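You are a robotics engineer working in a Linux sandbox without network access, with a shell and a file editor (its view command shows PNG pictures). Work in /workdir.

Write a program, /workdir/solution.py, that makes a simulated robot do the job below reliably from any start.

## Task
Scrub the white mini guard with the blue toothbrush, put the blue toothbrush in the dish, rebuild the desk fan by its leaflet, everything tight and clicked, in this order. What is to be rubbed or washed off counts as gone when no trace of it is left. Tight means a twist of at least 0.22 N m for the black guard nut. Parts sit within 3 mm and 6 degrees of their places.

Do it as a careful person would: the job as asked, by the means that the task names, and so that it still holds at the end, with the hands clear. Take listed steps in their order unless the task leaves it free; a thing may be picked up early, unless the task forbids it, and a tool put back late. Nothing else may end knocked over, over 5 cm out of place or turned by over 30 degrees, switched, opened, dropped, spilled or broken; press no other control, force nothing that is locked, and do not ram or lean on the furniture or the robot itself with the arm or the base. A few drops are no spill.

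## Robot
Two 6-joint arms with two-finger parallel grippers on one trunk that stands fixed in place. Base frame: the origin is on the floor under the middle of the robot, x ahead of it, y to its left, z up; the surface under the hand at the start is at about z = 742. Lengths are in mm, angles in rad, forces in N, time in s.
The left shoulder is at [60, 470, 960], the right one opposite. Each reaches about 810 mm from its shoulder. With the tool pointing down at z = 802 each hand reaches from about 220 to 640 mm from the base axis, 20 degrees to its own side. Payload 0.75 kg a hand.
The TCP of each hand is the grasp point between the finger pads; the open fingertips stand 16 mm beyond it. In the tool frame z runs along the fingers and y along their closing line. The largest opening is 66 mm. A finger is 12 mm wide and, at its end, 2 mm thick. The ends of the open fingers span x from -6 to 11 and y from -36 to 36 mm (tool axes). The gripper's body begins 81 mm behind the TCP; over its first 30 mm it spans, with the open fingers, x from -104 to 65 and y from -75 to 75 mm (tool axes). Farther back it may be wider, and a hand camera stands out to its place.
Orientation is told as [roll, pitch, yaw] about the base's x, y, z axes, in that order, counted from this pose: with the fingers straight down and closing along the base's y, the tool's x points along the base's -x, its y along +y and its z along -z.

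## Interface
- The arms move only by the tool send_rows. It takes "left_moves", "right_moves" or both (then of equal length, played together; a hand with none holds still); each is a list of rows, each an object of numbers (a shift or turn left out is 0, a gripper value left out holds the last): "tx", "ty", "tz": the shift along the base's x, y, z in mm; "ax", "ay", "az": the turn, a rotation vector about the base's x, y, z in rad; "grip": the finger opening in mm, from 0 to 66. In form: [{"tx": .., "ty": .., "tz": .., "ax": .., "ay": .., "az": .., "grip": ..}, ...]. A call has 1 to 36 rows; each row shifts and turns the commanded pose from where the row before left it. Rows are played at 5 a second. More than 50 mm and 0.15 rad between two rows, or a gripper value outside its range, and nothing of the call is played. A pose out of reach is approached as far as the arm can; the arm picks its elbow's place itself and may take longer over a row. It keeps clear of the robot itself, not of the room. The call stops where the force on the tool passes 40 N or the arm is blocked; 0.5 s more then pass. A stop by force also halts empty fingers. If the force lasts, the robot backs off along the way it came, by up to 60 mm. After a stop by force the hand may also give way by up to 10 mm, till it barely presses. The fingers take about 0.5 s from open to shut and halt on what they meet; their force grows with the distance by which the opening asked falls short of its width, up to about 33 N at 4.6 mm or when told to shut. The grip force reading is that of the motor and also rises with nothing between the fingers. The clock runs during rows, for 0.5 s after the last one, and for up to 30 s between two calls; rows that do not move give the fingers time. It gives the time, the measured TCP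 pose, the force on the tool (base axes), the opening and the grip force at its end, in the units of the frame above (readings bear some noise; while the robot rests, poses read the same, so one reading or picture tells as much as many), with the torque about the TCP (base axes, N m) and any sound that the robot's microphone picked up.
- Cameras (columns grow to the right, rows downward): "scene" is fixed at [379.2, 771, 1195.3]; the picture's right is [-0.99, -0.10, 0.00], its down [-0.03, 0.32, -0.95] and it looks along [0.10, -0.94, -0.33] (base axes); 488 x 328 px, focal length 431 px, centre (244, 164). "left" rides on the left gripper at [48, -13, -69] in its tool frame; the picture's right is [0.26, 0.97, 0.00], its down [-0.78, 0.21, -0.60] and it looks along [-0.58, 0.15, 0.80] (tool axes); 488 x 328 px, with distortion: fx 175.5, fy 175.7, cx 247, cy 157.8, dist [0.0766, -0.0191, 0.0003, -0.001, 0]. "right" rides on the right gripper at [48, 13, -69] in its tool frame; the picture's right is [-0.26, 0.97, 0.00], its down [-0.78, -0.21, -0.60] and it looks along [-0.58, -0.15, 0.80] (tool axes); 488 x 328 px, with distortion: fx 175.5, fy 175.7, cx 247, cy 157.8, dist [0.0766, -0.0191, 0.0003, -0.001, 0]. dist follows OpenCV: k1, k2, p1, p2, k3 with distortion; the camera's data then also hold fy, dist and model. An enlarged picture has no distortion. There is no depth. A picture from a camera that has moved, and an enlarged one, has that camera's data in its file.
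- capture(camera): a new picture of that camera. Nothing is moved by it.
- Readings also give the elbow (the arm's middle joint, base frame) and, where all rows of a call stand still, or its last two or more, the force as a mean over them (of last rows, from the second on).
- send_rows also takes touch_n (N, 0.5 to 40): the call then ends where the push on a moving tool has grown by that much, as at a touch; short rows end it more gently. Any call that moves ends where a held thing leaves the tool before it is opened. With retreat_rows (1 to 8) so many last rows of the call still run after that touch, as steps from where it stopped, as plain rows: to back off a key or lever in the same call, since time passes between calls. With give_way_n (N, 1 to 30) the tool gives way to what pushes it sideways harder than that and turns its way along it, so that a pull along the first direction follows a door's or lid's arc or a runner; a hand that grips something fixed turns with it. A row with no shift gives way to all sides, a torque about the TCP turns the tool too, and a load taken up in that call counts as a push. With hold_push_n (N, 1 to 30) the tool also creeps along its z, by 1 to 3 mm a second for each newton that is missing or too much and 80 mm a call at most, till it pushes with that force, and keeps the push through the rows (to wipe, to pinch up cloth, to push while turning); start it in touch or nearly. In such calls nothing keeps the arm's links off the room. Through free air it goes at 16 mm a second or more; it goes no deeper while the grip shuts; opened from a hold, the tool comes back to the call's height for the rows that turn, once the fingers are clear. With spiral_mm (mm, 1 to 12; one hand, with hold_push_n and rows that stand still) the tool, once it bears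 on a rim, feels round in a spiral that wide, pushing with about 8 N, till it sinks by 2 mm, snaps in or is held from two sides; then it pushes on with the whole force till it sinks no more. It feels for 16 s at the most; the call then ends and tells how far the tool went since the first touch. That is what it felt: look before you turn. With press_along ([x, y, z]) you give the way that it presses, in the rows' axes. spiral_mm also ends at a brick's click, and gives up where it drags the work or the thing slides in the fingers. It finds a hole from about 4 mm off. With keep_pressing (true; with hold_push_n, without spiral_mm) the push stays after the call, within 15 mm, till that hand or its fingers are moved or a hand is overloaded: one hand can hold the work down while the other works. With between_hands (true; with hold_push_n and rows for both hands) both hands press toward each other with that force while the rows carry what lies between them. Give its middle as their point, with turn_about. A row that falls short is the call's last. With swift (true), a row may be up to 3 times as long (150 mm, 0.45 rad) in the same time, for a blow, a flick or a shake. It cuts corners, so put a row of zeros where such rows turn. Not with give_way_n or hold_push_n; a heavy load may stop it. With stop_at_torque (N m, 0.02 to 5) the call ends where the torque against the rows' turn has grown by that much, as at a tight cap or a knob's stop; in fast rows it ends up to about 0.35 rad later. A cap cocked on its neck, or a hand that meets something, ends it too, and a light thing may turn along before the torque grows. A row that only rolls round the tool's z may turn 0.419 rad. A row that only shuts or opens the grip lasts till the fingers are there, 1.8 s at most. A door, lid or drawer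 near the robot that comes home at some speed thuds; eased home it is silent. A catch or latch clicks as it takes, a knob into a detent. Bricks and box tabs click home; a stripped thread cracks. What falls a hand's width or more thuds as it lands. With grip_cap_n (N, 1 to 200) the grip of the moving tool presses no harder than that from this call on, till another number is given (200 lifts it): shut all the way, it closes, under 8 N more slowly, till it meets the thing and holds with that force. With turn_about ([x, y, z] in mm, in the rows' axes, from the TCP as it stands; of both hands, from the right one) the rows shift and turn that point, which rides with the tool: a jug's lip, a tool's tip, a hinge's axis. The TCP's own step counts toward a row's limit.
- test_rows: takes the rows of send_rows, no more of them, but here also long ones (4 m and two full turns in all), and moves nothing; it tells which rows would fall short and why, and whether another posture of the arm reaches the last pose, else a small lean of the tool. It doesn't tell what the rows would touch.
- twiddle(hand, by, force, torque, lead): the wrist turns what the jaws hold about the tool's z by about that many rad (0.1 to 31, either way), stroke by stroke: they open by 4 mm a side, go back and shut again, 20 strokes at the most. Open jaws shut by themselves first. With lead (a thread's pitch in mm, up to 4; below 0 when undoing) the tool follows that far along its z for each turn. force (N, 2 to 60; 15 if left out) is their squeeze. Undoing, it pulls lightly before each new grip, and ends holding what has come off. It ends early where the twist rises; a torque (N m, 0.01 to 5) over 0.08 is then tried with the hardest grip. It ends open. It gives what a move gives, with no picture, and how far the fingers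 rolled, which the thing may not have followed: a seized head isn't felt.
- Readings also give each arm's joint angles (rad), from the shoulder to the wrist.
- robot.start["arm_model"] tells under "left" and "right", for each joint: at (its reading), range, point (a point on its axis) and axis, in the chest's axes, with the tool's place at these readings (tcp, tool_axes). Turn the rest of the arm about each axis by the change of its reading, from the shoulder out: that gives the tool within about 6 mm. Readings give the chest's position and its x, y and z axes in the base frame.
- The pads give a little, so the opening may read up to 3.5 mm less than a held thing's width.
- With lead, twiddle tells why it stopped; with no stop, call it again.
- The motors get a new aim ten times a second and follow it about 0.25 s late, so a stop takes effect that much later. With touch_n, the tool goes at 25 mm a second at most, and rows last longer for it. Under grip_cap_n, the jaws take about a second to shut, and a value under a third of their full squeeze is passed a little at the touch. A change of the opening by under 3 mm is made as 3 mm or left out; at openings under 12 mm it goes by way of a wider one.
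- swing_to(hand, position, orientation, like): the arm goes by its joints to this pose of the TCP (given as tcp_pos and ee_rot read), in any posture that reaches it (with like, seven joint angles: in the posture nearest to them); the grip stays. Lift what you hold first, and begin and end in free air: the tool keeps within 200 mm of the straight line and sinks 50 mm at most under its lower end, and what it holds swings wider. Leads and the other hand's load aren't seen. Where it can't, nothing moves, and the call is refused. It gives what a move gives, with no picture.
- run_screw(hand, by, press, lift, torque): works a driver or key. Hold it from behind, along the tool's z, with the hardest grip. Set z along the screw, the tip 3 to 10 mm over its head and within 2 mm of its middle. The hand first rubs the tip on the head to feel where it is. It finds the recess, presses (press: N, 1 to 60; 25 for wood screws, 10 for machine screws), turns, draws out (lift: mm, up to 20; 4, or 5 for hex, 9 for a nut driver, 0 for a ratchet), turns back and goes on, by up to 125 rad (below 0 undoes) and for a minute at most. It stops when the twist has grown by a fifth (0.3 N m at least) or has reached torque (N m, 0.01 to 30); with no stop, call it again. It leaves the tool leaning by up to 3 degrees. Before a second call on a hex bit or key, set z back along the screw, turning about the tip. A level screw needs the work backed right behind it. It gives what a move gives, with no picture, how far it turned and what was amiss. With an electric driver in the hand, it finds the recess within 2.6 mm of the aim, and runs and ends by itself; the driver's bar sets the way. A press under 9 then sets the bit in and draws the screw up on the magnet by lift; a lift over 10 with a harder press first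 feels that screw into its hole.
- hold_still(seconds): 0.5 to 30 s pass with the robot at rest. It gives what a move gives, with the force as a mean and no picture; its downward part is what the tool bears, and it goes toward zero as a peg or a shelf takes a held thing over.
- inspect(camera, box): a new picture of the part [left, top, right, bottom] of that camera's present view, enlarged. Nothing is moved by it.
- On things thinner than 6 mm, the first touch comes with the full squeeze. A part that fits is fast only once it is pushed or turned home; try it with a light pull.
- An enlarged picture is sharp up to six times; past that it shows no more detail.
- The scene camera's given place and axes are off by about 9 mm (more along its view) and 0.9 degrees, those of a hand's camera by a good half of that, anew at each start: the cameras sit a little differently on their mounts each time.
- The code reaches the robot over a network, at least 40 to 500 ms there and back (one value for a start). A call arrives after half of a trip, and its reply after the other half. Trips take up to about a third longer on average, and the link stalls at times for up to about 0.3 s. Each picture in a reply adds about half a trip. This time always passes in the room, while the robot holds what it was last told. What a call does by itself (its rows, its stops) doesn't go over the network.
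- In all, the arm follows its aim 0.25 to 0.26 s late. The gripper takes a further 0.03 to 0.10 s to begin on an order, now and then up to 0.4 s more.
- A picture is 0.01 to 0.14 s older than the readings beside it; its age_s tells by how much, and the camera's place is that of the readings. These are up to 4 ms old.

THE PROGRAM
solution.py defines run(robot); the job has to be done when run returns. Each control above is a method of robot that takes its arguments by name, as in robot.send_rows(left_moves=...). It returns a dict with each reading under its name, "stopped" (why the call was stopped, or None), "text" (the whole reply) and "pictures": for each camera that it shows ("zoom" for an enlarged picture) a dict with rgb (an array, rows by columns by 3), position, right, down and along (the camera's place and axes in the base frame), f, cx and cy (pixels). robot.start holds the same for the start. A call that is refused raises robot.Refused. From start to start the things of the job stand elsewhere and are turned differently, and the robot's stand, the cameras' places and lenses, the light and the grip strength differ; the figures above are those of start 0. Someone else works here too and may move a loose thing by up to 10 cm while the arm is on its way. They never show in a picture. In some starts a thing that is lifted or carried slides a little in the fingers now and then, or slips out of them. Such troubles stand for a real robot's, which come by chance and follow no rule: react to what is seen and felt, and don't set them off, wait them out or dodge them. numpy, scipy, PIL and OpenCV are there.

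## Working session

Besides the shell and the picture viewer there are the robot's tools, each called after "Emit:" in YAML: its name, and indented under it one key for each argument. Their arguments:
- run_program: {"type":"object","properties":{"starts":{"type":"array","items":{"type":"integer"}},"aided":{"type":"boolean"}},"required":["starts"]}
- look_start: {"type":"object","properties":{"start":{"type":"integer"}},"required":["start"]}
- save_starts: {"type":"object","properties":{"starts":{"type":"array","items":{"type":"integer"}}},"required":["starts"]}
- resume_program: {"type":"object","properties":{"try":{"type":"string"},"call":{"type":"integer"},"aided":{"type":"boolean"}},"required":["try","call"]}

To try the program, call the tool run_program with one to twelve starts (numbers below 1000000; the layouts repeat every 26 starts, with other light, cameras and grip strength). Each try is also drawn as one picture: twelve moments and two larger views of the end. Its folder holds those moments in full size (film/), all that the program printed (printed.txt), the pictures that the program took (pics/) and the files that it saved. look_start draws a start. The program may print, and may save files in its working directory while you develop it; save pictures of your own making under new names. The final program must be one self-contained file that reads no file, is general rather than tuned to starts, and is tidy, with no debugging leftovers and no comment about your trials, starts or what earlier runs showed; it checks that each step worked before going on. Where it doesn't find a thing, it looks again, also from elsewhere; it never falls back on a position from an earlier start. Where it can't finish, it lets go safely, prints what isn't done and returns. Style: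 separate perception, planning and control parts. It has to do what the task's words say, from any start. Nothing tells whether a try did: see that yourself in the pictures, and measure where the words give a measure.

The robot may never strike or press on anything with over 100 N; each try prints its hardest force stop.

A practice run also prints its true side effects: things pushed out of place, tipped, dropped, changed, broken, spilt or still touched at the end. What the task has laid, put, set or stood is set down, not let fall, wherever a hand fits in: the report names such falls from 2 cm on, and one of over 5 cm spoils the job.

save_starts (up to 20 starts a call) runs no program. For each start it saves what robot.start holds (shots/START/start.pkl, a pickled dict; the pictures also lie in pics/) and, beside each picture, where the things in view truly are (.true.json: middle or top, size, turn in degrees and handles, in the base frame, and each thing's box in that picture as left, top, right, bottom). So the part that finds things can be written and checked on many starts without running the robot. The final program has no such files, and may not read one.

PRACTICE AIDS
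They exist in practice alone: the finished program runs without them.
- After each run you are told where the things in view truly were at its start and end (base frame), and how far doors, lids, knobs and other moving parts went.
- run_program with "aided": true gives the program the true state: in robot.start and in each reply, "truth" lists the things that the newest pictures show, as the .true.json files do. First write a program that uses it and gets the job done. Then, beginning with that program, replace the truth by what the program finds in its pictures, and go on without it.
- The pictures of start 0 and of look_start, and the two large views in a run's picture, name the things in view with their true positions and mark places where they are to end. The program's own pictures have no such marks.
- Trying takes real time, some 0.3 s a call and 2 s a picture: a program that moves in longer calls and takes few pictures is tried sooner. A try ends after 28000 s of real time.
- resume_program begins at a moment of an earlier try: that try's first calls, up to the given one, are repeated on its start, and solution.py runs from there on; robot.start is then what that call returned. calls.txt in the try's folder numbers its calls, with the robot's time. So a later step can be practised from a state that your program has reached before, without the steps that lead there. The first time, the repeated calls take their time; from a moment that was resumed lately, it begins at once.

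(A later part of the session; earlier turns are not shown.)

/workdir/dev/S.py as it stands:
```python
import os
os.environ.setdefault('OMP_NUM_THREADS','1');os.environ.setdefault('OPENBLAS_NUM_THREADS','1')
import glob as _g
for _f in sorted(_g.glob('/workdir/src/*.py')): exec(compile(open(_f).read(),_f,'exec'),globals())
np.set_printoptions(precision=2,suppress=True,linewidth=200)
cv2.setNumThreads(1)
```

```bash
cd /workdir; cat src/60_arm.py
```

```text
# ======================================================================
# Control: the arms
# ======================================================================

class Link:
    """The robot, its newest readings and the sounds that it has heard."""

    MAX_ROWS = 36

    def __init__(self, robot):
        self.robot = robot
        self.readings = robot.start
        self.sounds = []

    def call(self, name, **arguments):
        try:
            reply = getattr(self.robot, name)(**arguments)
        except self.robot.Refused as refusal:
            raise Trouble(f"the robot refused {name}: {refusal}") from refusal
        if "left_tcp_pos" in reply:
            self.readings = reply
        if reply.get("heard"):
            self.sounds.append(str(reply["heard"]))
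        return reply

    def play(self, aims, rest=0, **options):
        """Sends each arm through its commanded poses; returns why that was stopped, or None."""
        rows = {arm: arm.rows(poses) for arm, poses in aims.items()}
        count = max(map(len, rows.values())) + rest
        for queue in rows.values():
            queue += [(queue[-1][0], {})] * (count - len(queue))
        for first in range(0, count, self.MAX_ROWS):
            batch = {arm: queue[first:first + self.MAX_ROWS] for arm, queue in rows.items()}
            moves = {f"{arm.side}_moves": [row for _, row in queue] for arm, queue in batch.items()}
            stopped = self.call("send_rows", **moves, **options)["stopped"]
            for arm, queue in batch.items():
                arm.note_command(queue[-1][0], stopped)
            if stopped:
                return stopped
        return None


def eased(count):
    """Shares of a way, one for each row, that start and end gently."""
    u = (np.arange(count) + 1) / count
    return 0.4 * u + 0.6 * u * u * (3 - 2 * u)


class Arm:
    """Moves one hand in true poses, making up for its joints' sag and friction."""

    STIFFNESS = np.array([43.0, 265.0, 227.0, 78.0, 37.0, 10.4])
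    STEADY_BOX = [70, 0, 418, 234]

    def __init__(self, link, side):
        self.link, self.side = link, side
        self.kin = Kinematics(side)
        self.lens = Lens(link.robot.start["pictures"][side])
        self.parking = pose(tool_rotation(0), [300, -450 * self.kin.sign, 1010])
        self.command = None
        self.adrift = True
        self.lead = np.zeros(6)
        self.load = None
        self.grasp = None

    def reading(self, name):
        return self.link.readings[f"{self.side}_{name}"]

    @property
    def read_pose(self):
        return pose(Rotation.from_euler("xyz", self.reading("ee_rot")).as_matrix() @ TOOL_DOWN, self.reading("tcp_pos"))

    @property
    def joints(self):
        return self.kin.joints(self.read_pose) + self.kin.joint_error

    @property
    def pose(self):
        return self.kin.forward(self.joints)

    @property
    def opening(self):
        return self.reading("gripper_width")

    @property
    def points(self):
        """Points on the hand and on what it holds, in the tool frame."""
        points = hand_points(round(self.opening))
        return points if self.load is None else np.vstack([points, apply(inverse(self.grasp), outline(self.load.part.solids))])

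    def sag_and_band(self, q):
        """Middle and half width of the range by which a joint's aim leads it without moving it."""
        tool, points, axes = self.kin.chain(q)
        masses = (0.8 * (points[1] + 0.7 * (points[2] - points[1])) + 0.75 * (points[2] + 0.62 * (points[3] - points[2]))
                  + 0.85 * (points[3] + 75 * tool[:3, 2]) - 2.4 * points[1])
        torque = np.cross(masses, -9.81 * UP) @ axes[1] / 1000
        return np.array([0, -2.8 * torque, -6, 0, 0, 0]) / 1000, np.array([2, 2 * abs(torque) + 0.5, 8, 3, 4, 2]) / 1000

    def anchor(self):
        """Gives the arm an aim that is known to the program, where it stands."""
        q = self.kin.joints(self.read_pose)
        aim = self.kin.forward(q + self.sag_and_band(q)[0])
        self.link.call("swing_to", hand=self.side, position=aim[:3, 3].tolist(), like=list(self.reading("joint angles")),
                       orientation=Rotation.from_matrix(aim[:3, :3] @ TOOL_DOWN).as_euler("xyz").tolist())
        self.command, self.adrift = aim, False

    def note_command(self, aim, stopped):
        """After a stop the arm's aim is only roughly known, until it is anchored again."""
        self.command = self.read_pose if stopped else aim
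        self.adrift = self.adrift or bool(stopped)

    def review_command(self):
        """Near its full reach the robot leaves part of a stretch undone; in free air the elbow shows how much."""
        q, aim, wrist = self.kin.joints(self.read_pose), self.kin.joints(self.command), self.kin.wrist(self.command)
        sag, band = self.sag_and_band(q)
        aim[2] = q[2] + sag[2] + np.clip(aim[2] - q[2] - sag[2], -1.4 * band[2], 1.4 * band[2])
        if norm(wrist) > 560:
            self.command = shifted(self.command, wrist * (norm(self.kin.wrist(self.kin.forward(aim))) / norm(wrist) - 1))

    def aims(self, joint_path):
        """Commanded poses that take the arm through these true joint angles."""
        out, before = [], self.joints
        for q in joint_path:
            sag, band = self.sag_and_band(q)
            self.lead = np.clip(self.lead + (q - before) / 0.001, -1, 1)
            out.append(self.kin.forward(q - self.kin.joint_error + sag + 0.7 * band * self.lead))
            before = q
        return out

    def rows(self, aims):
        out, before = [], self.command
        for aim in aims:
            for T in between(before, aim, 48.0, 0.145):
                step = as_played(difference(T, before))
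                before = nudged(before, step)
                out.append((before, as_row(step)))
        return out

    def send(self, aims, rest=0):
        stopped = self.link.play({self: aims}, rest)
        if stopped:
            raise Trouble(f"the {self.side} hand was stopped: {stopped}")

    def follow(self, path, speed):
        """Goes along closely spaced poses, at `speed` mm a row."""
        joints = np.array([self.kin.joints(T) for T in path])
        if np.abs(np.diff(joints, axis=0)).max() > 1.2:
            raise Trouble(f"the {self.side} wrist would have to flip")
        steps = np.maximum(norm(np.diff([T[:3, 3] for T in path], axis=0)), 230 * np.abs(np.diff(joints, axis=0)).max(1))
        way = np.r_[0, np.cumsum(steps)]
        stations = way[-1] * eased(math.ceil(way[-1] / speed) + 1)
        self.send(self.aims(np.column_stack([np.interp(stations, way, q) for q in joints.T])))
        if not is_near(self.pose, path[-1], 45):
            self.adrift = True
            raise Trouble(f"the {self.side} hand has fallen short")

    def line(self, T, speed=12.0):
        self.follow([self.pose] + [within_reach(self.kin, P, 3) for P in between(self.pose, T, 8, 0.05)], speed)

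    def settle(self, T, tolerance=0.5):
        """Eases the hand onto a pose nearby, against its joints' friction; the height matters least."""
        scale = np.array([1, 1, 0.5, 60, 60, 60])
        for slack in tolerance * np.linspace(1, 2.8, 12):
            if not is_near(T, self.pose, 28):
                raise Trouble(f"the {self.side} hand has not got to its place")
            self.review_command()
            error = difference(T, self.pose)
            if norm((error * scale)[:3]) < slack and norm(error[3:]) < 0.024 * slack:
                return
            q = self.joints
            sag, band = self.sag_and_band(q)
            J = self.kin.jacobian(q) * scale[:, None]
            damping = np.diag([120, 60, 60, 10, 10, 10]) * (1.0 if norm((error * scale)[:3]) < 2.5 else 0.2)
            step = np.linalg.solve(J.T @ J + damping ** 2, J.T @ (error * scale))
            lead = self.kin.joints(self.command) + self.kin.joint_error - q - sag
            way = np.sign(step) * (np.abs(step) * norm(J.T) > 0.15)
            lead = np.where(way != 0, way * np.clip(way * lead + 0.08 * band, 0.55 * band, 2 * band) + step, 0.7 * lead)
            self.lead = np.clip(lead / band, -1, 1)
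            self.send([self.kin.forward(q + sag + lead - self.kin.joint_error)])

    def reach(self, T, speed=8.0, tolerance=0.5):
        self.line(T, speed)
        self.settle(T, tolerance)

    def relax(self):
        """Takes the push off whatever the hand bears on."""
        self.lead[:] = 0
        self.send(self.aims([self.joints]))

    def yielding(self):
        """How far the joints' aims must lead for each newton with which the fingertips are to press down."""
        return self.kin.jacobian(self.joints, apply(self.pose, [0, 0, 14]))[2] / -1000 / self.STIFFNESS

    def press(self, limit, done):
        """Presses straight down where the hand touches, harder and harder until `done` or the limit in N."""
        start = self.pose
        self.line(raised(start, -4), 3)
        pushed, lowered = self.yielding(), self.kin.joints(raised(self.pose, -1)) - self.joints
        aim = self.kin.joints(self.command)
        for force in np.arange(3, 1.4 * limit, 3):
            felt = self.reading("ft_force")
            if done() or felt[2] > limit or norm(felt) > 35 or norm(difference(self.pose, start)[:3]) > 5:
                break
            self.send([self.kin.forward(aim + force * (0.65 * pushed + 0.43 * lowered))])
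        self.relax()

    def roll(self, angle, step, **options):
        """Turns the hand about its fingers' axis; returns why that was stopped, or None."""
        count = math.ceil(abs(angle) / step) or 1
        twist = as_played(np.r_[0, 0, 0, angle / count * self.command[:3, 2]])
        stopped = self.link.call("send_rows", **{f"{self.side}_moves": [as_row(twist)] * count}, **options)["stopped"]
        self.note_command(nudged(self.command, count * twist), stopped)
        return stopped

    def set_fingers(self, opening, force=200):
        rows = [{"grip": float(opening)}] + [{}] * (1 if opening else 2)
        reply = self.link.call("send_rows", **{f"{self.side}_moves": rows}, grip_cap_n=force)
        self.note_command(self.command, reply["stopped"])

    def pause(self):
        self.link.call("hold_still", seconds=0.5)

    def come_to_rest(self):
        try:
            self.anchor()
        except Trouble:
            self.pause()

    def picture(self):
        return View(self.link.call("capture", camera=self.side)["pictures"][self.side], self.kin, self.opening)

    def enlarged(self, box):
        return View(self.link.call("inspect", camera=self.side, box=box)["pictures"]["zoom"], self.kin, self.opening)

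    def close_up(self, point, radius):
        """An enlarged picture of what lies within the radius of a point."""
        ahead = apply(inverse(self.pose @ self.kin.mount), point)
        across = unit(np.cross([0, 1, 0], ahead))
        down = unit(np.cross(ahead, across))
        pixels = self.lens.project(ahead + radius * np.array([across, -across, down, -down]))
        low = np.clip(pixels.min(0), 0, self.lens.size - 60)
        high = np.clip(pixels.max(0), low + 55, self.lens.size)
        return self.enlarged([int(v) for v in (*low, *high)])


def as_played(twist):
    """A row's twist, rounded as the robot rounds it."""
    return np.r_[twist[:3].round(1), twist[3:].round(4)]


def as_row(twist):
    return dict(zip(("tx", "ty", "tz", "ax", "ay", "az"), twist.tolist()))
```

```bash
cd /workdir; cat src/70_hands.py
```

```text
# ======================================================================
# Control: looking at things and handling them
# ======================================================================

class Lost(Trouble):
    """A thing is not where it was last seen."""

    def __init__(self, thing):
        super().__init__(f"the {thing.part.name} is not where it was")
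        thing.lost = True


class Askew(Trouble):
    """A held thing can't be made out where the fingers should have it."""


# The left camera's place, the point that it looks at and the hand's yaw; the right arm mirrors them.
SURVEY = [((300, 200, 1090), (430, 0), 1.1), ((450, 330, 1060), (480, 100), 0.8), ((240, 300, 1050), (560, 150), 0.5),
          ((330, 230, 1150), (620, -40), 0.2), ((470, 220, 1080), (620, 200), 0.0), ((250, 220, 1040), (400, -60), -0.2),
          ((330, 400, 1080), (500, 80), -0.5), ((260, 330, 1140), (560, -20), -0.8), ((500, 330, 1060), (560, 0), -1.1),
          ((380, 260, 1050), (400, 200), -1.4), ((300, 420, 1100), (560, 200), -1.6), ((520, 300, 1120), (420, -20), -1.9),
          ((400, 330, 1060), (330, 40), -2.3), ((460, 280, 1100), (520, 120), -2.7)]
BRUSH_PARKING = pose(tool_rotation(0.5), [300, -270, 990])
GOOD_FIT = 0.4


def survey_pose(kin, eye, target, yaw):
    mirror = np.array([1, -kin.sign, 1])
    R = tool_rotation(-yaw * kin.sign)
    looks, wanted = R @ unit([-0.3, -0.1 * kin.sign, 0.96]), unit(mirror * (np.r_[target, 750] - eye))
    R = rot(unit(np.cross(looks, wanted)) * math.acos(looks @ wanted)) @ R
    return pose(R, mirror * eye - R @ kin.nominal_mount[:3, 3])


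class Hands:
    """What both arms can do with the things on the bench."""

    def __init__(self, robot):
        self.link = Link(robot)
        self.arms = {side: Arm(self.link, side) for side in SIDES}
        self.bench = Bench()
        self.planner = Planner(self.bench, {side: arm.kin for side, arm in self.arms.items()})
        self.survey_shifts = itertools.cycle((0, 40, 80))

    def other(self, arm):
        return next(a for a in self.arms.values() if a is not arm)

    def obstacles(self, arm):
        """The solids that an arm has to keep clear of, the other hand among them."""
        other = self.other(arm)
        hand = [solid(z - 20, z + 20, x, y, r=20) for x, y, z in apply(other.pose, hand_points(round(other.opening))[::2])]
        return np.vstack([self.bench.solids(arm.load, other.load), hand])

    def travel(self, arm, goal):
        legs = route(arm.kin, arm.pose, goal, arm.points, self.obstacles(arm), self.bench.floor(goal[:3, 3]))
        for leg in legs:
            arm.follow(leg, 24 if arm.load else 34)
            if arm.adrift or leg is legs[-1]:
                arm.come_to_rest()

    def park(self, arm):
        goal = BRUSH_PARKING if arm.load is self.bench.brush and arm.side == "right" else arm.parking
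        if norm(difference(arm.pose, goal)[:3]) > 40:
            self.travel(arm, goal)

    def use(self, side):
        """An arm, once the other one is out of its way."""
        self.park(self.other(self.arms[side]))
        return self.arms[side]

    def holder(self, thing):
        return next((arm for arm in self.arms.values() if arm.load is thing), None)

    # ---- looking

    def survey(self):
        """Wide and narrow views of the whole bench from every empty hand, from other places than last time."""
        arms, wide, narrow = [arm for arm in self.arms.values() if arm.load is None], [], []
        shift = next(self.survey_shifts)
        for arm in arms:
            if arm.opening < 60:
                arm.set_fingers(66)
        for eye, target, yaw in SURVEY:
            ways = {arm: arm.kin.joints(survey_pose(arm.kin, np.add(eye, [0, shift, 0]), target, yaw)) - arm.joints for arm in arms}
            shares = eased(3 + int(max(np.abs(way * [13, 13, 11, 7, 9, 8]).max() for way in ways.values())))
            self.link.play({arm: arm.aims(arm.joints + np.outer(shares, way)) for arm, way in ways.items()}, rest=2)
            wide += [arm.picture() for arm in arms]
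            narrow += [arm.enlarged(Arm.STEADY_BOX) for arm in arms]
        for arm in arms:
            self.park(arm)
        return wide, narrow

    def get_bearings(self):
        """Calibrates the arms and finds the things."""
        for arm in self.arms.values():
            arm.anchor()
        wide, narrow = self.survey()
        if calibrate(narrow, [arm.kin for arm in self.arms.values()]) > 1.5:
            raise Trouble("the pictures of the hands' cameras do not agree")
        for view in wide:
            view.place()
        if missing := self.bench.take_stock(wide, narrow):
            raise Trouble("not found: " + ", ".join(thing.part.name for thing in missing))
        self.bench.furnish()

    def face(self, arm, target, distance, turn=0.0, lean=0.0, aim=0.13):
        self.travel(arm, vantage(arm.kin, target, distance, arm.points, self.obstacles(arm), turn, lean, aim))

    @staticmethod
    def glance(arm, thing):
        return arm.close_up(thing.middle, thing.part.radius + 16)

    @staticmethod
    def match(thing, views, freedom, reach=10.0):
        """Corrects a thing's pose by these views of it; returns how far it was off."""
        fit = fit_edges(thing.part.edges, thing.pose, views, freedom, reach)
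        if thing.part.rating(fit) < GOOD_FIT:
            raise Lost(thing)
        off, thing.pose = norm(difference(fit.pose, thing.pose)[:3]), fit.pose
        return off

    def two_views(self, arm, thing):
        views = []
        for turn in (-0.8, 0.8):
            self.face(arm, thing.middle, 150 + 0.8 * thing.part.radius, turn, 0.35, 0.2)
            views.append(self.glance(arm, thing))
        return views

    def measure(self, arm, thing, freedom):
        """Corrects a thing's pose by close views from two sides."""
        self.match(thing, self.two_views(arm, thing), freedom)

    def watcher(self, point):
        """The arm that is best placed to look at a point, with its fingers out of the way."""
        arm = self.use(min(self.arms.values(), key=lambda a: norm(point - a.kin.shoulder)).side)
        if arm.load is None and arm.opening < 60:
            arm.set_fingers(66)
        return arm

    def examine(self, thing):
        """Sees from close by how a thing lies that may have tipped or turned over."""
        part, views = thing.part, self.two_views(self.watcher(thing.middle), thing)
        fit = part.fit_tumbled(thing.pose, views)
        say('   examined',part.name,'%.2f'%part.rating(fit),fit.pose[:3,3],'yaw %.2f roll %.2f tilt %.2f'%(yaw_of(fit.pose),roll_of(fit.pose),tilt_of(fit.pose))) #DEV
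        if part.rating(fit) < GOOD_FIT:
            raise Lost(thing)
        thing.pose, thing.lost = self.bench.levelled(part, fit.pose), False

    def search(self, thing):
        """Looks for a lost thing round where it was last seen, then all over the bench."""
        centre = self.bench.standing(thing.middle)[:3, 3]
        arm, wide, narrow = self.watcher(centre), [], []
        for turn, lean in ((-1.4, 0.1), (-0.6, 0.2), (0.0, -0.1), (0.6, 0.2), (1.4, 0.1)):
            self.face(arm, centre, 360, turn, lean, 0.33)
            wide.append(arm.picture())
            narrow.append(arm.enlarged(Arm.STEADY_BOX))
        found = self.bench.find_again(thing, wide, narrow, centre[:2] + [[-140], [140]])
        if found is None:
            for arm in self.arms.values():
                self.park(arm)
            found = self.bench.find_again(thing, *self.survey(), self.bench.motor.pose[:2, 3] + MAT + [[-60], [60]])
        if found is None:
            raise Trouble(f"the {thing.part.name} can't be found")
        thing.pose = found
        self.examine(thing)

    def check_grasp(self, arm):
        """Sees how the held thing sits in the fingers by now.

        A hand hides the brush from its own camera, so it shows it to the other one.
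        """
        thing, watcher = arm.load, arm
        if thing is self.bench.brush:
            self.park(arm)
            watcher = self.other(arm)
            self.face(watcher, (arm.pose @ inverse(arm.grasp))[:3, 3] + 15 * UP, 380, 0.0, 0.9)
        thing.pose = arm.pose @ inverse(arm.grasp)
        views = [self.glance(watcher, thing)]
        self.match_held(arm, views if watcher is arm else views + [arm.close_up(apply(thing.pose, BRUSH_HEAD), 30)])

    @staticmethod
    def match_held(arm, views):
        thing, best = arm.load, Fit(None)
        pad = arm.pose @ PAD
        for pivot in (0, 0.12, -0.12, 0.24, -0.24, 0.38, -0.38, 0.55, -0.55):
            guess = pad @ pose(rot_y(pivot)) @ inverse(pad) @ thing.pose
            fit = fit_edges(thing.part.edges, guess, views, play_in_fingers(arm.pose, guess[:3, 3]), 12)
            if fit.share > 1.15 * best.share:
                best = fit
            if best.share > 0.65:
                break
        if best.share < GOOD_FIT:
            raise Askew(f"the {thing.part.name} does not sit in the fingers as it should")
        thing.pose, arm.grasp = best.pose, inverse(best.pose) @ arm.pose

    # ---- handling

    def take(self, arm, thing, grasp, freedom):
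        """Closes in on a thing from just before it, and grips it."""
        arm.reach(backed(thing.pose @ grasp.tool, 16), 12, 1.5)
        self.match(thing, [self.glance(arm, thing)], freedom, 6)
        arm.reach(thing.pose @ grasp.tool, 6, 0.7)
        arm.set_fingers(0)
        missed = apply(inverse(thing.pose @ grasp.tool), arm.pose[:3, 3])
        if arm.opening < 0.5 or abs(arm.opening - thing.part.width) > 3.5:
            arm.set_fingers(thing.part.opening)
            arm.line(backed(arm.pose, 40))
            raise Lost(thing)
        arm.load, arm.grasp = thing, grasp.tool @ pose(p=missed * [1, 0, 1])

    @staticmethod
    def release(arm, place=None):
        """Lets go of a thing that rests at a known place, or else just where the hand has it."""
        thing = arm.load
        thing.pose = arm.pose @ inverse(arm.grasp) if place is None else place
        arm.relax()
        arm.set_fingers(thing.part.opening)
        arm.load = None
        arm.line(backed(arm.pose, 40))

    def pick(self, thing, leg):
        arm, thing.pose = self.use(leg.side), leg.start
        turn = 0.04 if thing.part.period else 0.001
        arm.set_fingers(thing.part.opening)
        standoffs, solids = [backed(thing.pose @ leg.grasp.tool, way) for way in (55, 42, 30)], self.bench.solids(thing)
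        self.travel(arm, min(standoffs, key=lambda T: round(crowding(apply(T, arm.points), solids))))
        self.match(thing, [self.glance(arm, thing)], leeway(5, 0.5, 0.005, turn), 13)
        self.take(arm, thing, leg.grasp, leeway(2, 0.3, 0.003, turn / 4))
        thing.came_from = thing.pose
        arm.line(raised(arm.pose, 3), 3)
        return arm

    def set_down(self, arm, place):
        """Sets the held thing down; if its hold can't be made out, it has to be looked for afterward."""
        thing = arm.load
        if thing is not self.bench.brush:
            self.travel(arm, raised(place @ arm.grasp, 22))
        try:
            self.check_grasp(arm)
        except Askew:
            thing.lost = True
        self.travel(self.use(arm.side), raised(place @ arm.grasp, 22))
        arm.reach(raised(place @ arm.grasp, 6), 8, 1.5)
        arm.line(raised(place @ arm.grasp, -1.5), 3)
        self.release(arm, place)

    def put_back(self, thing):
        """Sets a thing down, if a hand holds it."""
        if arm := self.holder(thing):
            self.set_down(self.use(arm.side), self.planner.resting_place(thing, arm.side, arm.grasp))

    def touch(self, side, place):
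        """Lays the tips of the shut fingers on something from above; returns the arm."""
        arm = self.use(side)
        arm.set_fingers(0)
        self.travel(arm, raised(place, 15))
        arm.reach(raised(place, 4), 6)
        arm.line(raised(place, -2), 3)
        return arm

    def turn_in_place(self, arm, turn):
        """Turns a thing that has just been picked up, low over the mat, and goes on holding it down there."""
        thing = arm.load
        start, end = thing.pose, thing.pose @ turn
        arm.follow([arm.pose] + [raised(T, 9) @ arm.grasp for T in [start] + between(start, end, 10, 0.06)], 18)
        self.check_grasp(arm)
        arm.reach(raised(end @ arm.grasp, 4), 6, 2)
        arm.line(raised(end @ arm.grasp, -2), 3)
        thing.pose = thing.came_from = end

    def fit_on(self, arm, seat, gates):
        """Threads the held part onto its seat, lining it up at each of the heights where something enters it."""
        top = gates[0] + 3
        self.travel(arm, raised(seat @ arm.grasp, top + 10))
        for offset in [np.zeros(3), np.zeros(3), *(1.6 * spokes(5))]:
            arm.settle(raised(seat @ arm.grasp, top + 10), 2)
            self.check_grasp(arm)
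            if self.descend(arm, shifted(seat, offset) @ arm.grasp, gates):
                self.check_grasp(arm)
                if arm.load.pose[2, 3] - seat[2, 3] < 4:
                    return
            arm.line(raised(seat @ arm.grasp, top + 10), 6)
        raise Trouble(f"the {arm.load.part.name} does not go onto its seat")

    @staticmethod
    def descend(arm, goal, gates):
        """Lowers the hand to the goal past each gate; tells whether nothing held it up."""
        for gate in gates:
            arm.reach(raised(goal, gate + 3), 6)
            arm.line(raised(goal, gate - 9), 3)
            if arm.pose[2, 3] - goal[2, 3] > gate - 4:
                return False
        arm.line(raised(goal, -2.5), 4)
        return True

    def recover(self):
        """After trouble: notes what has left the fingers and where a hand was stopped, and lifts the hands clear."""
        for arm in self.arms.values():
            if arm.adrift:
                self.planner.mishaps.append(arm.pose)
            arm.come_to_rest()
            if arm.load is not None:
                arm.load.pose, arm.load.lost = arm.pose @ inverse(arm.grasp), False
                if arm.opening < 0.4 * arm.load.part.width:
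                    arm.load.lost, arm.load.mounted, arm.load = True, False, None
            if arm.pose[2, 3] < 940:
                arm.line(raised(arm.pose, 15) if arm.load else backed(arm.pose, 40), 8)
```

```bash
cd /workdir; cat src/80_job.py
```

```text
# ======================================================================
# Control: the job
# ======================================================================

SHAFT_TIP, BOSS_TOP, STUD_TOP = 49.0, 19.5, 9.0
NUT_LOOSE, NUT_TIGHT, IMPELLER_LOOSE, CAP_LOOSE = 10.0, 2.7, 21.0, 42.5
NUT_PITCH, NUT_STROKE, FINAL_TWIST = 1.5, 5.6, 0.37
IN_DISH = raised(BRUSH.lying, 3)


class Job:
    """The steps of the task. Each one starts from how things stand, so that it can be tried again."""

    TRIES = 8

    def __init__(self, robot):
        self.hands = Hands(robot)
        self.bench, self.planner, self.link = self.hands.bench, self.hands.planner, self.hands.link
        self.left, self.right = self.hands.arms.values()
        self.gauged = {}
        self.dusty_level = None

    def steps(self):
        return [("find the things", self.hands.get_bearings),
                ("scrub the white guard", self.scrub),
                ("put the toothbrush in the dish", self.stow_brush),
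                ("clear the small parts from round the motor", self.clear_motor),
                ("mount the white guard", self.mount_white_guard),
                ("tighten the guard nut", self.mount_nut),
                ("click the impeller on", self.mount_impeller),
                ("mount the teal guard", self.mount_teal_guard),
                ("click the far rim cap on", functools.partial(self.mount_cap, 1)),
                ("click the near rim cap on", functools.partial(self.mount_cap, -1))]

    def run(self):
        to_do = self.steps()
        while to_do and self.persist(*to_do[0]):
            to_do.pop(0)
        self.persist("clear the hands", self.clear_hands)
        print("Not done: " + "; ".join(name for name, _ in to_do) if to_do else "The job is done.")

    def persist(self, name, step):
        for attempt in range(self.TRIES):
            try:
                if attempt:
                    self.hands.recover()
                step()
                return True
            except Trouble as trouble:
                print(f"Trying to {name}: {trouble}.")
        return False

    def clear_hands(self):
        for arm in (self.left, self.right):
            if arm.load is self.bench.brush:
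                self.stow_brush()
            elif arm.load is not None:
                self.hands.put_back(arm.load)
        for arm in (self.left, self.right):
            self.hands.park(arm)

    def locate(self, thing):
        if thing.lost:
            self.hands.search(thing)

    def fetch(self, thing, seat):
        """Gets a thing into a hand that can bring it to its seat; returns that hand and the pose to leave it in."""
        self.hands.put_back(thing)
        self.locate(thing)
        for _ in range(4):
            leg, final = self.planner.next_leg(thing, seat)
            arm = self.hands.pick(thing, leg)
            if final:
                return arm, leg.end
            self.hands.set_down(arm, leg.end)
        raise Trouble(f"the {thing.part.name} gets no nearer to its place")

    # ---- the brush

    @property
    def brush_bed(self):
        return self.bench.dish.pose @ IN_DISH

    def fetch_brush(self):
        """Gets the brush into the right hand by its head. If it has been dropped, it is first laid on its bristles."""
        brush = self.bench.brush
        self.hands.put_back(brush)
        for _ in range(6):
            self.locate(brush)
            here, on_rest = (least(self.planner.holds(BRUSH, T, self.bench.solids(brush), sides=BRUSH.hands))
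                             for T in (brush.pose, self.bench.brush_rest))
            if abs(roll_of(brush.pose)) < 0.35 and here < on_rest + 25:
                self.fetch(brush, self.brush_bed)
                return
            leg = self.planner.rescuing_leg()
            self.hands.set_down(self.hands.pick(brush, leg), leg.end)
            brush.lost = True
        raise Trouble("the toothbrush does not come to lie on its bristles")

    def scrub(self):
        """The left hand holds the guard and turns it, since the brush would drag it along."""
        guard = self.bench.white
        self.hands.put_back(guard)
        self.locate(guard)
        if leg := self.planner.scrubbing_leg():
            self.hands.set_down(self.hands.pick(guard, leg), leg.end)
        for _ in range(16):
            if not (spots := self.look_for_dust()):
                return
            leg, strokes = self.prepare_brush(spots)
            self.hands.turn_in_place(self.hands.pick(guard, leg), inverse(leg.start) @ leg.end)
            for stroke in strokes:
                self.rub([guard.pose @ inverse(leg.end) @ T for T in stroke.ends])
            self.hands.release(self.hands.use("left"), guard.pose)
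        raise Trouble("the dust does not come off")

    def look_for_dust(self):
        guard, arm = self.bench.white, self.hands.use("left")
        levels = np.full(DUST_BINS, math.nan)
        for turn in (0.0, 0.9, -0.9):
            self.hands.face(arm, guard.pose[:3, 3], 250, turn, 0.0, 0.17)
            self.hands.match(guard, [self.hands.glance(arm, guard)], leeway(5, 0.5, 0.02, 0.08), 16)
            levels = np.where(np.isnan(levels), dustiness(arm.close_up(guard.pose[:3, 3], 82), guard.pose), levels)
            if np.isnan(levels).sum() <= 2:
                self.dusty_level = self.dusty_level or np.nanmedian(levels)
                return dust_spots(np.nan_to_num(levels), 0.55 * self.dusty_level)
        raise Trouble("part of the white guard can't be seen")

    def prepare_brush(self, spots):
        """Sees to it that the right hand holds the brush well by its head; returns the hold and the strokes to make.

        Rubbing shifts the brush in the fingers. Once that hinders the strokes, it is set down and taken anew.
        """
        brush, arm = self.bench.brush, self.right
        fresh = min(BRUSH.grasps, key=lambda grasp: grasp.cost).tool
        for _ in range(4):
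            if arm.load is not brush:
                self.fetch_brush()
            self.hands.check_grasp(arm)
            slid = apply(arm.grasp, [2.5, 0, 16]) - BRUSH_HEAD
            say('   grasp',slid,'%.2f'%math.asin(-arm.grasp[0,2]),'spots',np.degrees(spots).round()) #DEV
            if abs(slid[0]) < 7 and abs(slid[2]) < 4 and abs(arm.grasp[0, 2]) < 0.28:
                leg, strokes = self.planner.scrubbing_hold(arm.grasp, spots)
                if strokes or not self.planner.scrubbing_hold(fresh, spots)[1]:
                    return leg, strokes
            self.hands.put_back(brush)
        raise Trouble("the toothbrush keeps sliding in the fingers")

    def rub(self, ends, force=4.5, count=14):
        """Brushes to and fro between two poses of the brush."""
        arm = self.right
        near, far = (T @ arm.grasp for T in ends)
        self.hands.travel(arm, raised(near, 25))
        arm.reach(raised(near, 8), 8, 2)
        arm.line(near, 4)
        joints = [arm.kin.joints(T) for T in between(near, far, 9, 1) + between(far, near, 9, 1)]
        arm.send(arm.aims(np.tile(joints, (count, 1)) + force * arm.yielding()))
        say('   rub',difference(arm.pose,near)[:3],arm.reading('ft_force'),'tilt %.2f'%tilt_of(ends[0]),difference(self.left.pose,self.bench.white.pose@self.left.grasp)[:3]) #DEV
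        arm.line(raised(near, 25), 8)

    def stow_brush(self):
        brush, dish, arm = self.bench.brush, self.bench.dish, self.hands.use("right")
        if arm.load is not brush:
            self.locate(brush)
            if self.brush_in_dish():
                return
            self.fetch_brush()
        self.locate(dish)
        self.hands.face(arm, dish.middle, 260)
        self.hands.match(dish, [self.hands.glance(arm, dish)], leeway(4, 0.5, 0.003, 0.03))
        self.hands.set_down(arm, min(alike(DISH, dish.pose, 2), key=lambda T: strain(arm.kin, T @ IN_DISH @ arm.grasp)) @ IN_DISH)
        self.hands.measure(arm, brush, leeway(4, 3, 0.05, 0.04))
        if not self.brush_in_dish():
            raise Trouble("the toothbrush does not lie in the dish")

    def brush_in_dish(self):
        ends = apply(inverse(self.bench.dish.pose) @ self.bench.brush.pose, [(-93, 0, 23), (93, 0, 14)])
        return (np.abs(ends) < [110, 24, 22]).all()

    # ---- the fan

    def gauge(self, base):
        """Has each hand measure a part that others are to be mounted on."""
        for side in SIDES:
            self.hands.measure(self.hands.use(side), base, leeway(3, 2, 0.005, 0.03))
            self.gauged[side, base] = base.pose

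    def seat(self, base, height, along=0.0):
        """The pose on the motor's top, or on the white guard, that is so high and so far toward the motor's neck."""
        way = math.copysign(1, base.pose[:3, 0] @ self.bench.motor.pose[:3, 0])
        return base.pose @ pose(p=[way * along, 0, height + (MOTOR_TOP if base.part is MOTOR else 0)])

    def mount(self, thing, base, seat, gates):
        """Fetches a part and lowers it onto its seat; returns the arm, which still holds it."""
        arm, end = self.fetch(thing, seat)
        self.hands.fit_on(arm, self.gauged[arm.side, base] @ inverse(base.pose) @ end, gates)
        thing.mounted = True
        return arm

    def confirm(self, arm, thing, seat, height=2.5):
        """Checks that a part sits on its seat, as an arm sees them."""
        thing.mounted = False
        self.hands.measure(arm, thing, leeway(3, 3, 0.03, 0.03))
        off = inverse(seat) @ thing.pose
        turn = abs(wrap(yaw_of(off), thing.part.period)) if thing.part.period else 0
        if norm(off[:2, 3]) > 3 or abs(off[2, 3]) > height or max(tilt_of(off), turn) > 0.09:
            raise Trouble(f"the {thing.part.name} does not sit in its place")
        thing.mounted = True

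    def clear_motor(self):
        bench = self.bench
        cover = np.vstack([placed(WHITE_GUARD.solids, self.seat(bench.motor, 0)),
                           placed(TEAL_GUARD.solids, self.seat(bench.motor, TAB_TOP))])
        seats = [self.seat(bench.motor, NUT_LOOSE)] + [self.seat(bench.motor, CAP_LOOSE, s * PIN_REACH) for s in BOTH]
        for thing, seat in zip([bench.nut, *bench.caps], seats):
            self.hands.put_back(thing)
            self.locate(thing)
            if leg := self.planner.clearing_leg(thing, seat, cover):
                self.hands.set_down(self.hands.pick(thing, leg), leg.end)
        self.gauge(bench.motor)

    def mount_white_guard(self):
        guard, motor = self.bench.white, self.bench.motor
        seat = self.seat(motor, 0)
        if not guard.mounted:
            self.hands.release(self.mount(guard, motor, seat, [BOSS_TOP, STUD_TOP]))
        self.confirm(self.hands.use("right"), guard, seat)

    def mount_nut(self):
        nut, motor = self.bench.nut, self.bench.motor
        if not nut.mounted:
            self.hands.release(self.mount(nut, motor, self.seat(motor, NUT_LOOSE), [BOSS_TOP - NUT_LOOSE]))
        arm = self.hands.use("right")
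        self.confirm(arm, nut, self.seat(motor, (NUT_LOOSE + NUT_TIGHT) / 2), 6.5)
        self.run_nut_down(arm)
        self.tighten_nut(arm)
        nut.pose = self.seat(motor, NUT_TIGHT)
        self.confirm(arm, nut, nut.pose)
        self.gauge(self.bench.white)

    def over_nut(self, arm, roll):
        """The upright tool pose that grips the nut's top, above the studs, at this roll of the wrist."""
        tips = self.seat(self.bench.motor, STUD_TOP + 3)[:3, 3]
        tips[2] = max(tips[2], self.bench.nut.pose[2, 3] + 6)
        return pose(tool_rotation(bearing(tips - arm.kin.shoulder) - roll), tips + 16 * UP)

    def approach_nut(self, arm, roll):
        arm.set_fingers(66)
        self.hands.travel(arm, raised(self.over_nut(arm, roll), 45))
        arm.reach(raised(self.over_nut(arm, roll), 16), 10, 1.5)
        arm.line(self.over_nut(arm, roll), 6)

    def grip_nut(self, arm, roll, force):
        goal = self.over_nut(arm, roll)
        for _ in range(3):
            arm.settle(goal, 0.8)
            arm.come_to_rest()
            if norm(difference(arm.pose, goal)[:3]) < 2.5:
                break
        arm.set_fingers(0, force)
        if abs(arm.opening - NUT.width) > 3:
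            arm.set_fingers(66)
            raise Trouble("the fingers have missed the nut")

    def run_nut_down(self, arm):
        """Spins the nut in a light grip until it bears; the open fingers go back outside the studs."""
        nut = self.bench.nut
        self.approach_nut(arm, -NUT_STROKE / 2)
        for _ in range(12):
            self.grip_nut(arm, -NUT_STROKE / 2, 12)
            stopped = arm.roll(NUT_STROKE, 0.41, stop_at_torque=0.15)
            if stopped:
                arm.relax()
            arm.set_fingers(66)
            if stopped or arm.roll(-NUT_STROKE, 0.41):
                arm.line(raised(arm.pose, 30))
                return
            nut.pose = raised(nut.pose, -NUT_PITCH * NUT_STROKE / (2 * math.pi))
        raise Trouble("the nut turns without getting tight")

    def tighten_nut(self, arm):
        self.approach_nut(arm, -1.0)
        self.grip_nut(arm, -1.0, 200)
        twist = 0.0
        for count in range(45):
            stopped = arm.roll(0.025 if count < 3 or twist > 0.12 else 0.07, 0.04)
            twist = arm.reading("moment")[2]
            if stopped or twist > FINAL_TWIST:
                break
        above_studs = arm.pose[2, 3] - 16 > self.seat(self.bench.motor, STUD_TOP - 1)[2, 3]
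        arm.relax()
        arm.set_fingers(66)
        arm.line(raised(arm.pose, 45))
        if twist < 0.8 * FINAL_TWIST or not above_studs:
            raise Trouble("the nut is not tight yet")

    def click_home(self, thing):
        """Presses a mounted part down until it snaps: in the grip first, then with the fingertips."""
        def snapped():
            return "snap" in "".join(self.link.sounds).rpartition("pop")[2]

        if arm := self.hands.holder(thing):
            arm.press(19, snapped)
            self.hands.release(arm)
        if not snapped() and (touch := self.planner.pressing_touch(thing)):
            arm = self.hands.touch(*touch)
            arm.press(34, snapped)
            arm.line(raised(arm.pose, 25))
        if not snapped():
            raise Trouble(f"the {thing.part.name} has not clicked")

    def mount_impeller(self):
        impeller, motor = self.bench.impeller, self.bench.motor
        if not impeller.mounted:
            self.link.sounds.clear()
            self.mount(impeller, motor, self.seat(motor, IMPELLER_LOOSE), [SHAFT_TIP - IMPELLER_LOOSE])
        self.click_home(impeller)

    def mount_teal_guard(self):
        guard, white = self.bench.teal, self.bench.white
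        seat = self.seat(white, TAB_TOP)
        if not guard.mounted:
            self.hands.release(self.mount(guard, white, seat, [16]))
        self.confirm(self.hands.use("right"), guard, seat)

    def mount_cap(self, end):
        cap, white = self.bench.caps[end < 0], self.bench.white
        if not cap.mounted:
            self.link.sounds.clear()
            self.mount(cap, white, self.seat(white, CAP_LOOSE, end * PIN_REACH), [11.5])
        self.click_home(cap)


def run(robot):
    Job(robot).run()
```

```bash
cd /workdir; cat dev/an34.py; cat dev/an25.py; cat dev/rec.py; cat dev/spy.py; cat dev/ed.py; ls runs | tail -50; du -sh runs; df -h . | tail -1
```

```text
"""finder scores on the first survey of runs"""
from rec import *
import S as SS
for r in sys.argv[1:]:
    R=Run(r);V=R.views(0,72);wide,nar=[v for v in V if v.lens.dist is not None],[v for v in V if v.lens.dist is None]
    b=Bench();m=Mosaic(wide,*Bench.AREA,742.,b.behind_motor);print(r,end=' ')
    for t in b.things[:-1]:
        p=t.part;yaws=np.arange(0,p.period,6/p.radius) if p.period else [0.]
        o=[]
        for s,T in m.matches(p.pattern,yaws,3 if p in(NUT,CAP) else 1,b.on_mat):
            cl=[v for v in nar if not b.behind_motor(v.eye,apply(T,p.height*UP))] or nar
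            f=fit_edges(p.edges,T,cl,leeway(4,2,.005,.04 if p.period else .001),10);o.append('%d/%d'%(100*s,100*min(f.share,f.turn_share+.1)))
        b.find(t,m,nar,b.on_mat);print(p.name[:3],*o,end=' | ')
    print(flush=True)
from rec import *
import logs
def surveys():
    for r in ('027_start14','027_start1','037_start33','037_start40','037_start28','037_start29'):
        R=Run(r);V=R.views(0,72);yield r,[v for v in V if v.lens.dist is not None],[v for v in V if v.lens.dist is None]
    for r in ('015_start4','015_start5','015_start6','015_start10'):
        V=logs.views(r)[0];yield r,[v for v in V if v.lens.dist is not None],[v for v in V if v.lens.dist is None]
if __name__=='__main__':
  P={'old':CAP.pattern,'a':halo(ORANGE,.5,13,4,17)+halo(RED,.16,13,4,17),'b':halo(ORANGE,.45,15,4,16)+halo(RED,.16,15,4,16),'c':halo(ORANGE,.45,15,4,16)+halo(RED,.2,7,3,18)}
  for r,wide,nar in surveys():
    b=Bench();m=Mosaic(wide,*Bench.AREA,742.);b.find(b.motor,m,nar,b.on_mat);print(r,len(wide))
    for k,p in P.items():
        print('  ',k,*['%.2f/%.2f(%d,%d)'%(s,fit_edges(CAP.edges,T,nar,leeway(4,2,.005,.001),10).share,*T[:2,3]) for s,T in m.matches(p,[0.],5,b.on_mat)])
"""load a dev run: R=Run('027_start14'); R.views {n:View}; R.fits; R.rows; R.show(ns)"""
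from S import *
from util import *
from logs import draw,top,side,ortho,groups,tri
import spy,sys
PARTS={p.name:p for p in list(globals().values()) if isinstance(p,Part)}
class Run:
    def __init__(s,run):
        s.D=D=spy.records(run);s.K=K={1:Kinematics('right'),-1:Kinematics('left')}
        for d in D:
            if d[0]=='cal':
                for g,a,b in d[1]: K[g].joint_error,K[g].mount_error=a,b
        s.raw={d[1]:d for d in D if d[0]=='view'};s.fits=[d for d in D if d[0]=='fit'];s.rows={d[1]:d for d in D if d[0]=='rows'};s.cks=[d for d in D if d[0]=='ck']
    def view(s,n):
        d=s.raw[n];v=View(dict(d[2],rgb=cv2.imdecode(d[2]['rgb'],1)),s.K[d[3]],d[4]);v.n=n;return v
    def views(s,a=0,b=1e9): return [s.view(n) for n in s.raw if a<=n<=b]
    def tool(s,n,h):
        r=s.rows[n][3];k=s.K[1 if h=='right' else -1]
        return k.forward(k.joints(pose(Rotation.from_euler('xyz',r[h+'_ee_rot']).as_matrix()@TOOL_DOWN,r[h+'_tcp_pos']))+k.joint_error)
    def cmd(s,n,h):
        k=s.K[1 if h=='right' else -1];T=s.rows[n][4][h]
        for r in s.rows[n][2].get(h+'_moves',[]): T=nudged(T,np.array([r.get(x,0) for x in('tx','ty','tz','ax','ay','az')],float))
        return k.forward(k.joints(T)+k.joint_error)
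    def bench(s,word):
        st=[d for d in s.cks if word in d[3]][0][4];b=Bench();b.plane,b.fixtures=st['plane'],st['fixtures']
        for t,d in zip(b.things,st['things']): t.__dict__.update(d)
        return b
    def show(s,ns,cols=4,w=360,path='/workdir/v/a.png'):
        ims=[];L=[]
        for n in ns:
            F=[f for f in s.fits if f[1]==n and len(f[4])<6]
            f=max(F,key=lambda f:f[8]) if F else None
            for m in (f[4] if f else [n]):
                v=s.view(m);k=w/max(v.rgb.shape[1],v.rgb.shape[0]*1.25)
                ims.append(draw(v,PARTS[f[2]].edges,f[7],k) if f and f[2] in PARTS else cv2.resize(v.rgb,None,fx=k,fy=k,interpolation=cv2.INTER_AREA));L.append(f'{m}'+(' %.2f'%f[8] if f else ''))
        sheet(ims,min(cols,len(ims)),path,labels=L)
if __name__=='__main__':
    Run(sys.argv[1]).show([int(a) for a in sys.argv[2:]],w=int(os.environ.get('W',360)),cols=int(os.environ.get('C',4)))
"""dev-only tracing: trace.txt, fit overlays (fits/), views.pkl (jpeg), checkpoints (ck.pkl)"""
import pickle,time,os,sys,glob,json,numpy as np,cv2,math,traceback
np.set_printoptions(precision=1,suppress=True,linewidth=200)
def install(G,resume=None,stop=None,exp=None,troubles=4):
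    cv2.setNumThreads(1)
    S=dict(n=0,t=0,job=None,fit=0,depth=0);f=open('trace.txt','w',buffering=1);os.makedirs('fits',exist_ok=True);data=open('data.pkl','wb')
    def say(*a): print('%d %.0f'%(S['n'],S['t']),*a,file=f)
    def dump(*a): pickle.dump(a,data);data.flush()
    def pr(*a):
        say('!!',*a);S['tr']=S.get('tr',0)+1
        if S['tr']>=troubles and not exp: raise SystemExit
    G['print']=pr;G['say']=say
    six=lambda d:' '.join('%.1f'%x for x in d[:3])+' /'+' '.join('%.0f'%(x*1e3) for x in d[3:])
    call0=G['Link'].call
    def call(self,name,**k):
        r=call0(self,name,**k);S['n']+=1;S['t']=r.get('time',S['t'])
        if r.get('stopped') or r.get('heard'): say('**',name,r.get('stopped'),r.get('heard'))
        if name=='send_rows' and S['job']: dump('rows',S['n'],k,{x:y for x,y in r.items() if x not in('text','pictures','truth')},{h:a.command for h,a in S['job'].hands.arms.items()})
        return r
    def state(job):
        b=job.bench;ix=lambda t:None if t is None else b.things.index(t)
        return dict(rest=b.brush_rest,things=[{k:v for k,v in t.__dict__.items() if k!='part'} for t in b.things],plane=b.plane,fixtures=b.fixtures,dusty=job.dusty_level,
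             gauged={(s,ix(t)):v for (s,t),v in job.gauged.items()},arms={h:(a.kin.joint_error,a.kin.mount_error,a.command,a.lead,ix(a.load),a.grasp) for h,a in job.hands.arms.items()})
    G['Link'].call=call
    v0=G['View'].__init__
    def vinit(self,p,kin,op):
        v0(self,p,kin,op);self.n=S['n'];dump('view',S['n'],dict(p,rgb=cv2.imencode('.png',self.rgb)[1]),kin.sign,op)
    G['View'].__init__=vinit
    fit0=G['fit_edges'];parts=[p for p in G.values() if isinstance(p,G['Part'])]
    def fit(E,T,V,fr,reach=8.):
        r=fit0(E,T,V,fr,reach);nm=next((p.name for p in parts if p.edges is E),'?');who=sys._getframe(2).f_code.co_name
        dump('fit',S['n'],nm,T,[v.n for v in V],fr,reach,r.pose,r.share,who)
        if sys._getframe(1).f_code.co_name!='fit_loosely' or fr[2,2]==3: say('  fit',nm.split()[0],who,'%.2f/%.1f'%r[1:],'at',r.pose[:3,3],'d',six(G['difference'](r.pose,T)))
        return r
    G['fit_edges']=fit
    def wrap(owner,name,before=None,after=None):
        g=G[name] if owner is None else getattr(G[owner],name);static=owner and isinstance(G[owner].__dict__[name],staticmethod)
        def w(*a,**k):
            if before: before(*a,**k)
            n=S['n'];r=g(*a,**k);S['used']=S['n']-n
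            if after: after(r,*a,**k)
            return r
        if owner is None: G[name]=w
        else: setattr(G[owner],name,staticmethod(w) if static else w)
    def cal(r,V,K): say('cal %.2f'%r,*[np.r_[k.joint_error*1e3,k.mount_error[:3]] for k in K]);dump('cal',[(k.sign,k.joint_error,k.mount_error) for k in K])
    wrap(None,'calibrate',after=cal)
    wrap(None,'dustiness',after=lambda r,*a:say('  dust',''.join('?' if x!=x else '%x'%min(15,round(x*100)) for x in r)))
    wrap('Hands','pick',lambda s,t,l:say('pick',t.part.name,l.side,'cost %.0f lean %.2f'%(l.cost,math.acos(-(l.start@l.grasp.tool)[2,2])),l.start[:3,3],'->',l.end[:3,3]))
    wrap('Hands','take',after=lambda r,s,a,*x:say('  took',a.opening))
    for n in('set_down','touch','turn_in_place','search','recover','fit_on'): wrap('Hands',n,lambda *a,n=n,**k:say(n))
    wrap('Hands','descend',after=lambda r,a,g,*x:say('  descend',r,six(G['difference'](a.pose,g)),a.reading('ft_force')))
    wrap('Arm','settle',after=lambda r,a,T,tol=.6,tries=8:tol<1 and say('  settle',S['used'],six(G['difference'](a.pose,T))))
    wrap('Arm','relax',lambda a:say('  relax',sys._getframe(2).f_code.co_name,a.pose[:3,3],a.reading('ft_force'),a.reading('moment')[2]))
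    def ck(job,name,step):
        say('=====',name,'cpu %.0f'%time.process_time());dump('ck',S['n'],S['t'],name,state(job))
        if stop and stop in name: raise SystemExit
    wrap('Job','persist',ck)
    def run(robot):
        if resume:
            D=records(resume[0]);c=[d for d in D if d[0]=='ck' and resume[1] in d[3]][0];st=c[4];S['n']=c[1]
            robot.start['pictures']=[d for d in D if d[0]=='start'][0][1]
        dump('start',robot.start['pictures'])
        job=S['job']=G['Job'](robot)
        if resume:
            b=job.bench;b.plane,b.fixtures,job.dusty_level=st['plane'],st['fixtures'],st['dusty']
            for t,d in zip(b.things,st['things']): t.__dict__.update(d)
            b.brush_rest=st.get('rest',b.brush.pose)
            job.gauged={(s,b.things[i]):v for (s,i),v in st['gauged'].items()}
            for h,a in job.hands.arms.items():
                a.kin.joint_error,a.kin.mount_error,a.command,a.lead,i,a.grasp=st['arms'][h];a.load=None if i is None else b.things[i]
            cal(0,0,[a.kin for a in job.hands.arms.values()]);steps=job.steps();i=[n for n,_ in steps].index(c[3]);job.steps=lambda:steps[i:];job.left.pause();[a.anchor() for a in job.hands.arms.values()]
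        try:
            if exp: exec(compile(open('/workdir/dev/'+exp).read(),exp,'exec'),dict(G,job=job,S=S,D=D if resume else None,six=six))
            else: job.run()
        except SystemExit: pass
        except Exception: say('CRASH',traceback.format_exc(-3));print('CRASH')
    G['run']=run
def records(run):
    f=open(glob.glob(f'/workdir/runs/{run}*/data.pkl')[0] if not os.path.exists(f'/workdir/runs/{run}') else f'/workdir/runs/{run}/data.pkl','rb');D=[]
    while True:
        try: D.append(pickle.load(f))
        except Exception: return D
import glob
def F(k): return glob.glob(f'/workdir/src/{k}*.py')[0] if str(k).isdigit() else '/workdir/'+k
def sub(f,a,b):
    f=F(f);s=open(f).read();assert s.count(a)==1,(f,a,s.count(a));open(f,'w').write(s.replace(a,b))
def span(f,a,b,new):
    f=F(f);s=open(f).read();i=s.index(a);j=s.index(b,i) if b else len(s);open(f,'w').write(s[:i]+new+s[j:])
034_start1
035_start14
036_start14
037_start28
037_start29
037_start33
037_start40
038_start28
038_start40
038_start43
039_start28
039_start40
039_start43
040_start40
040_start43
041_start41
041_start42
041_start44
042_start41
043_start41
044_start41
045_start41
046_start55
046_start56
046_start57
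046_start59
046_start60
046_start72
047_start56
048_start56
049_start56
050_start79
050_start81
050_start82
050_start85
050_start95
050_start99
051_start79
052_start79
053_start79
054_start79
055_start79
056_start104
056_start105
056_start106
056_start107
056_start108
056_start109
056_start111
056_start121
6.3G	runs
/dev/vda        252G  7.8G   74G  10% /
```

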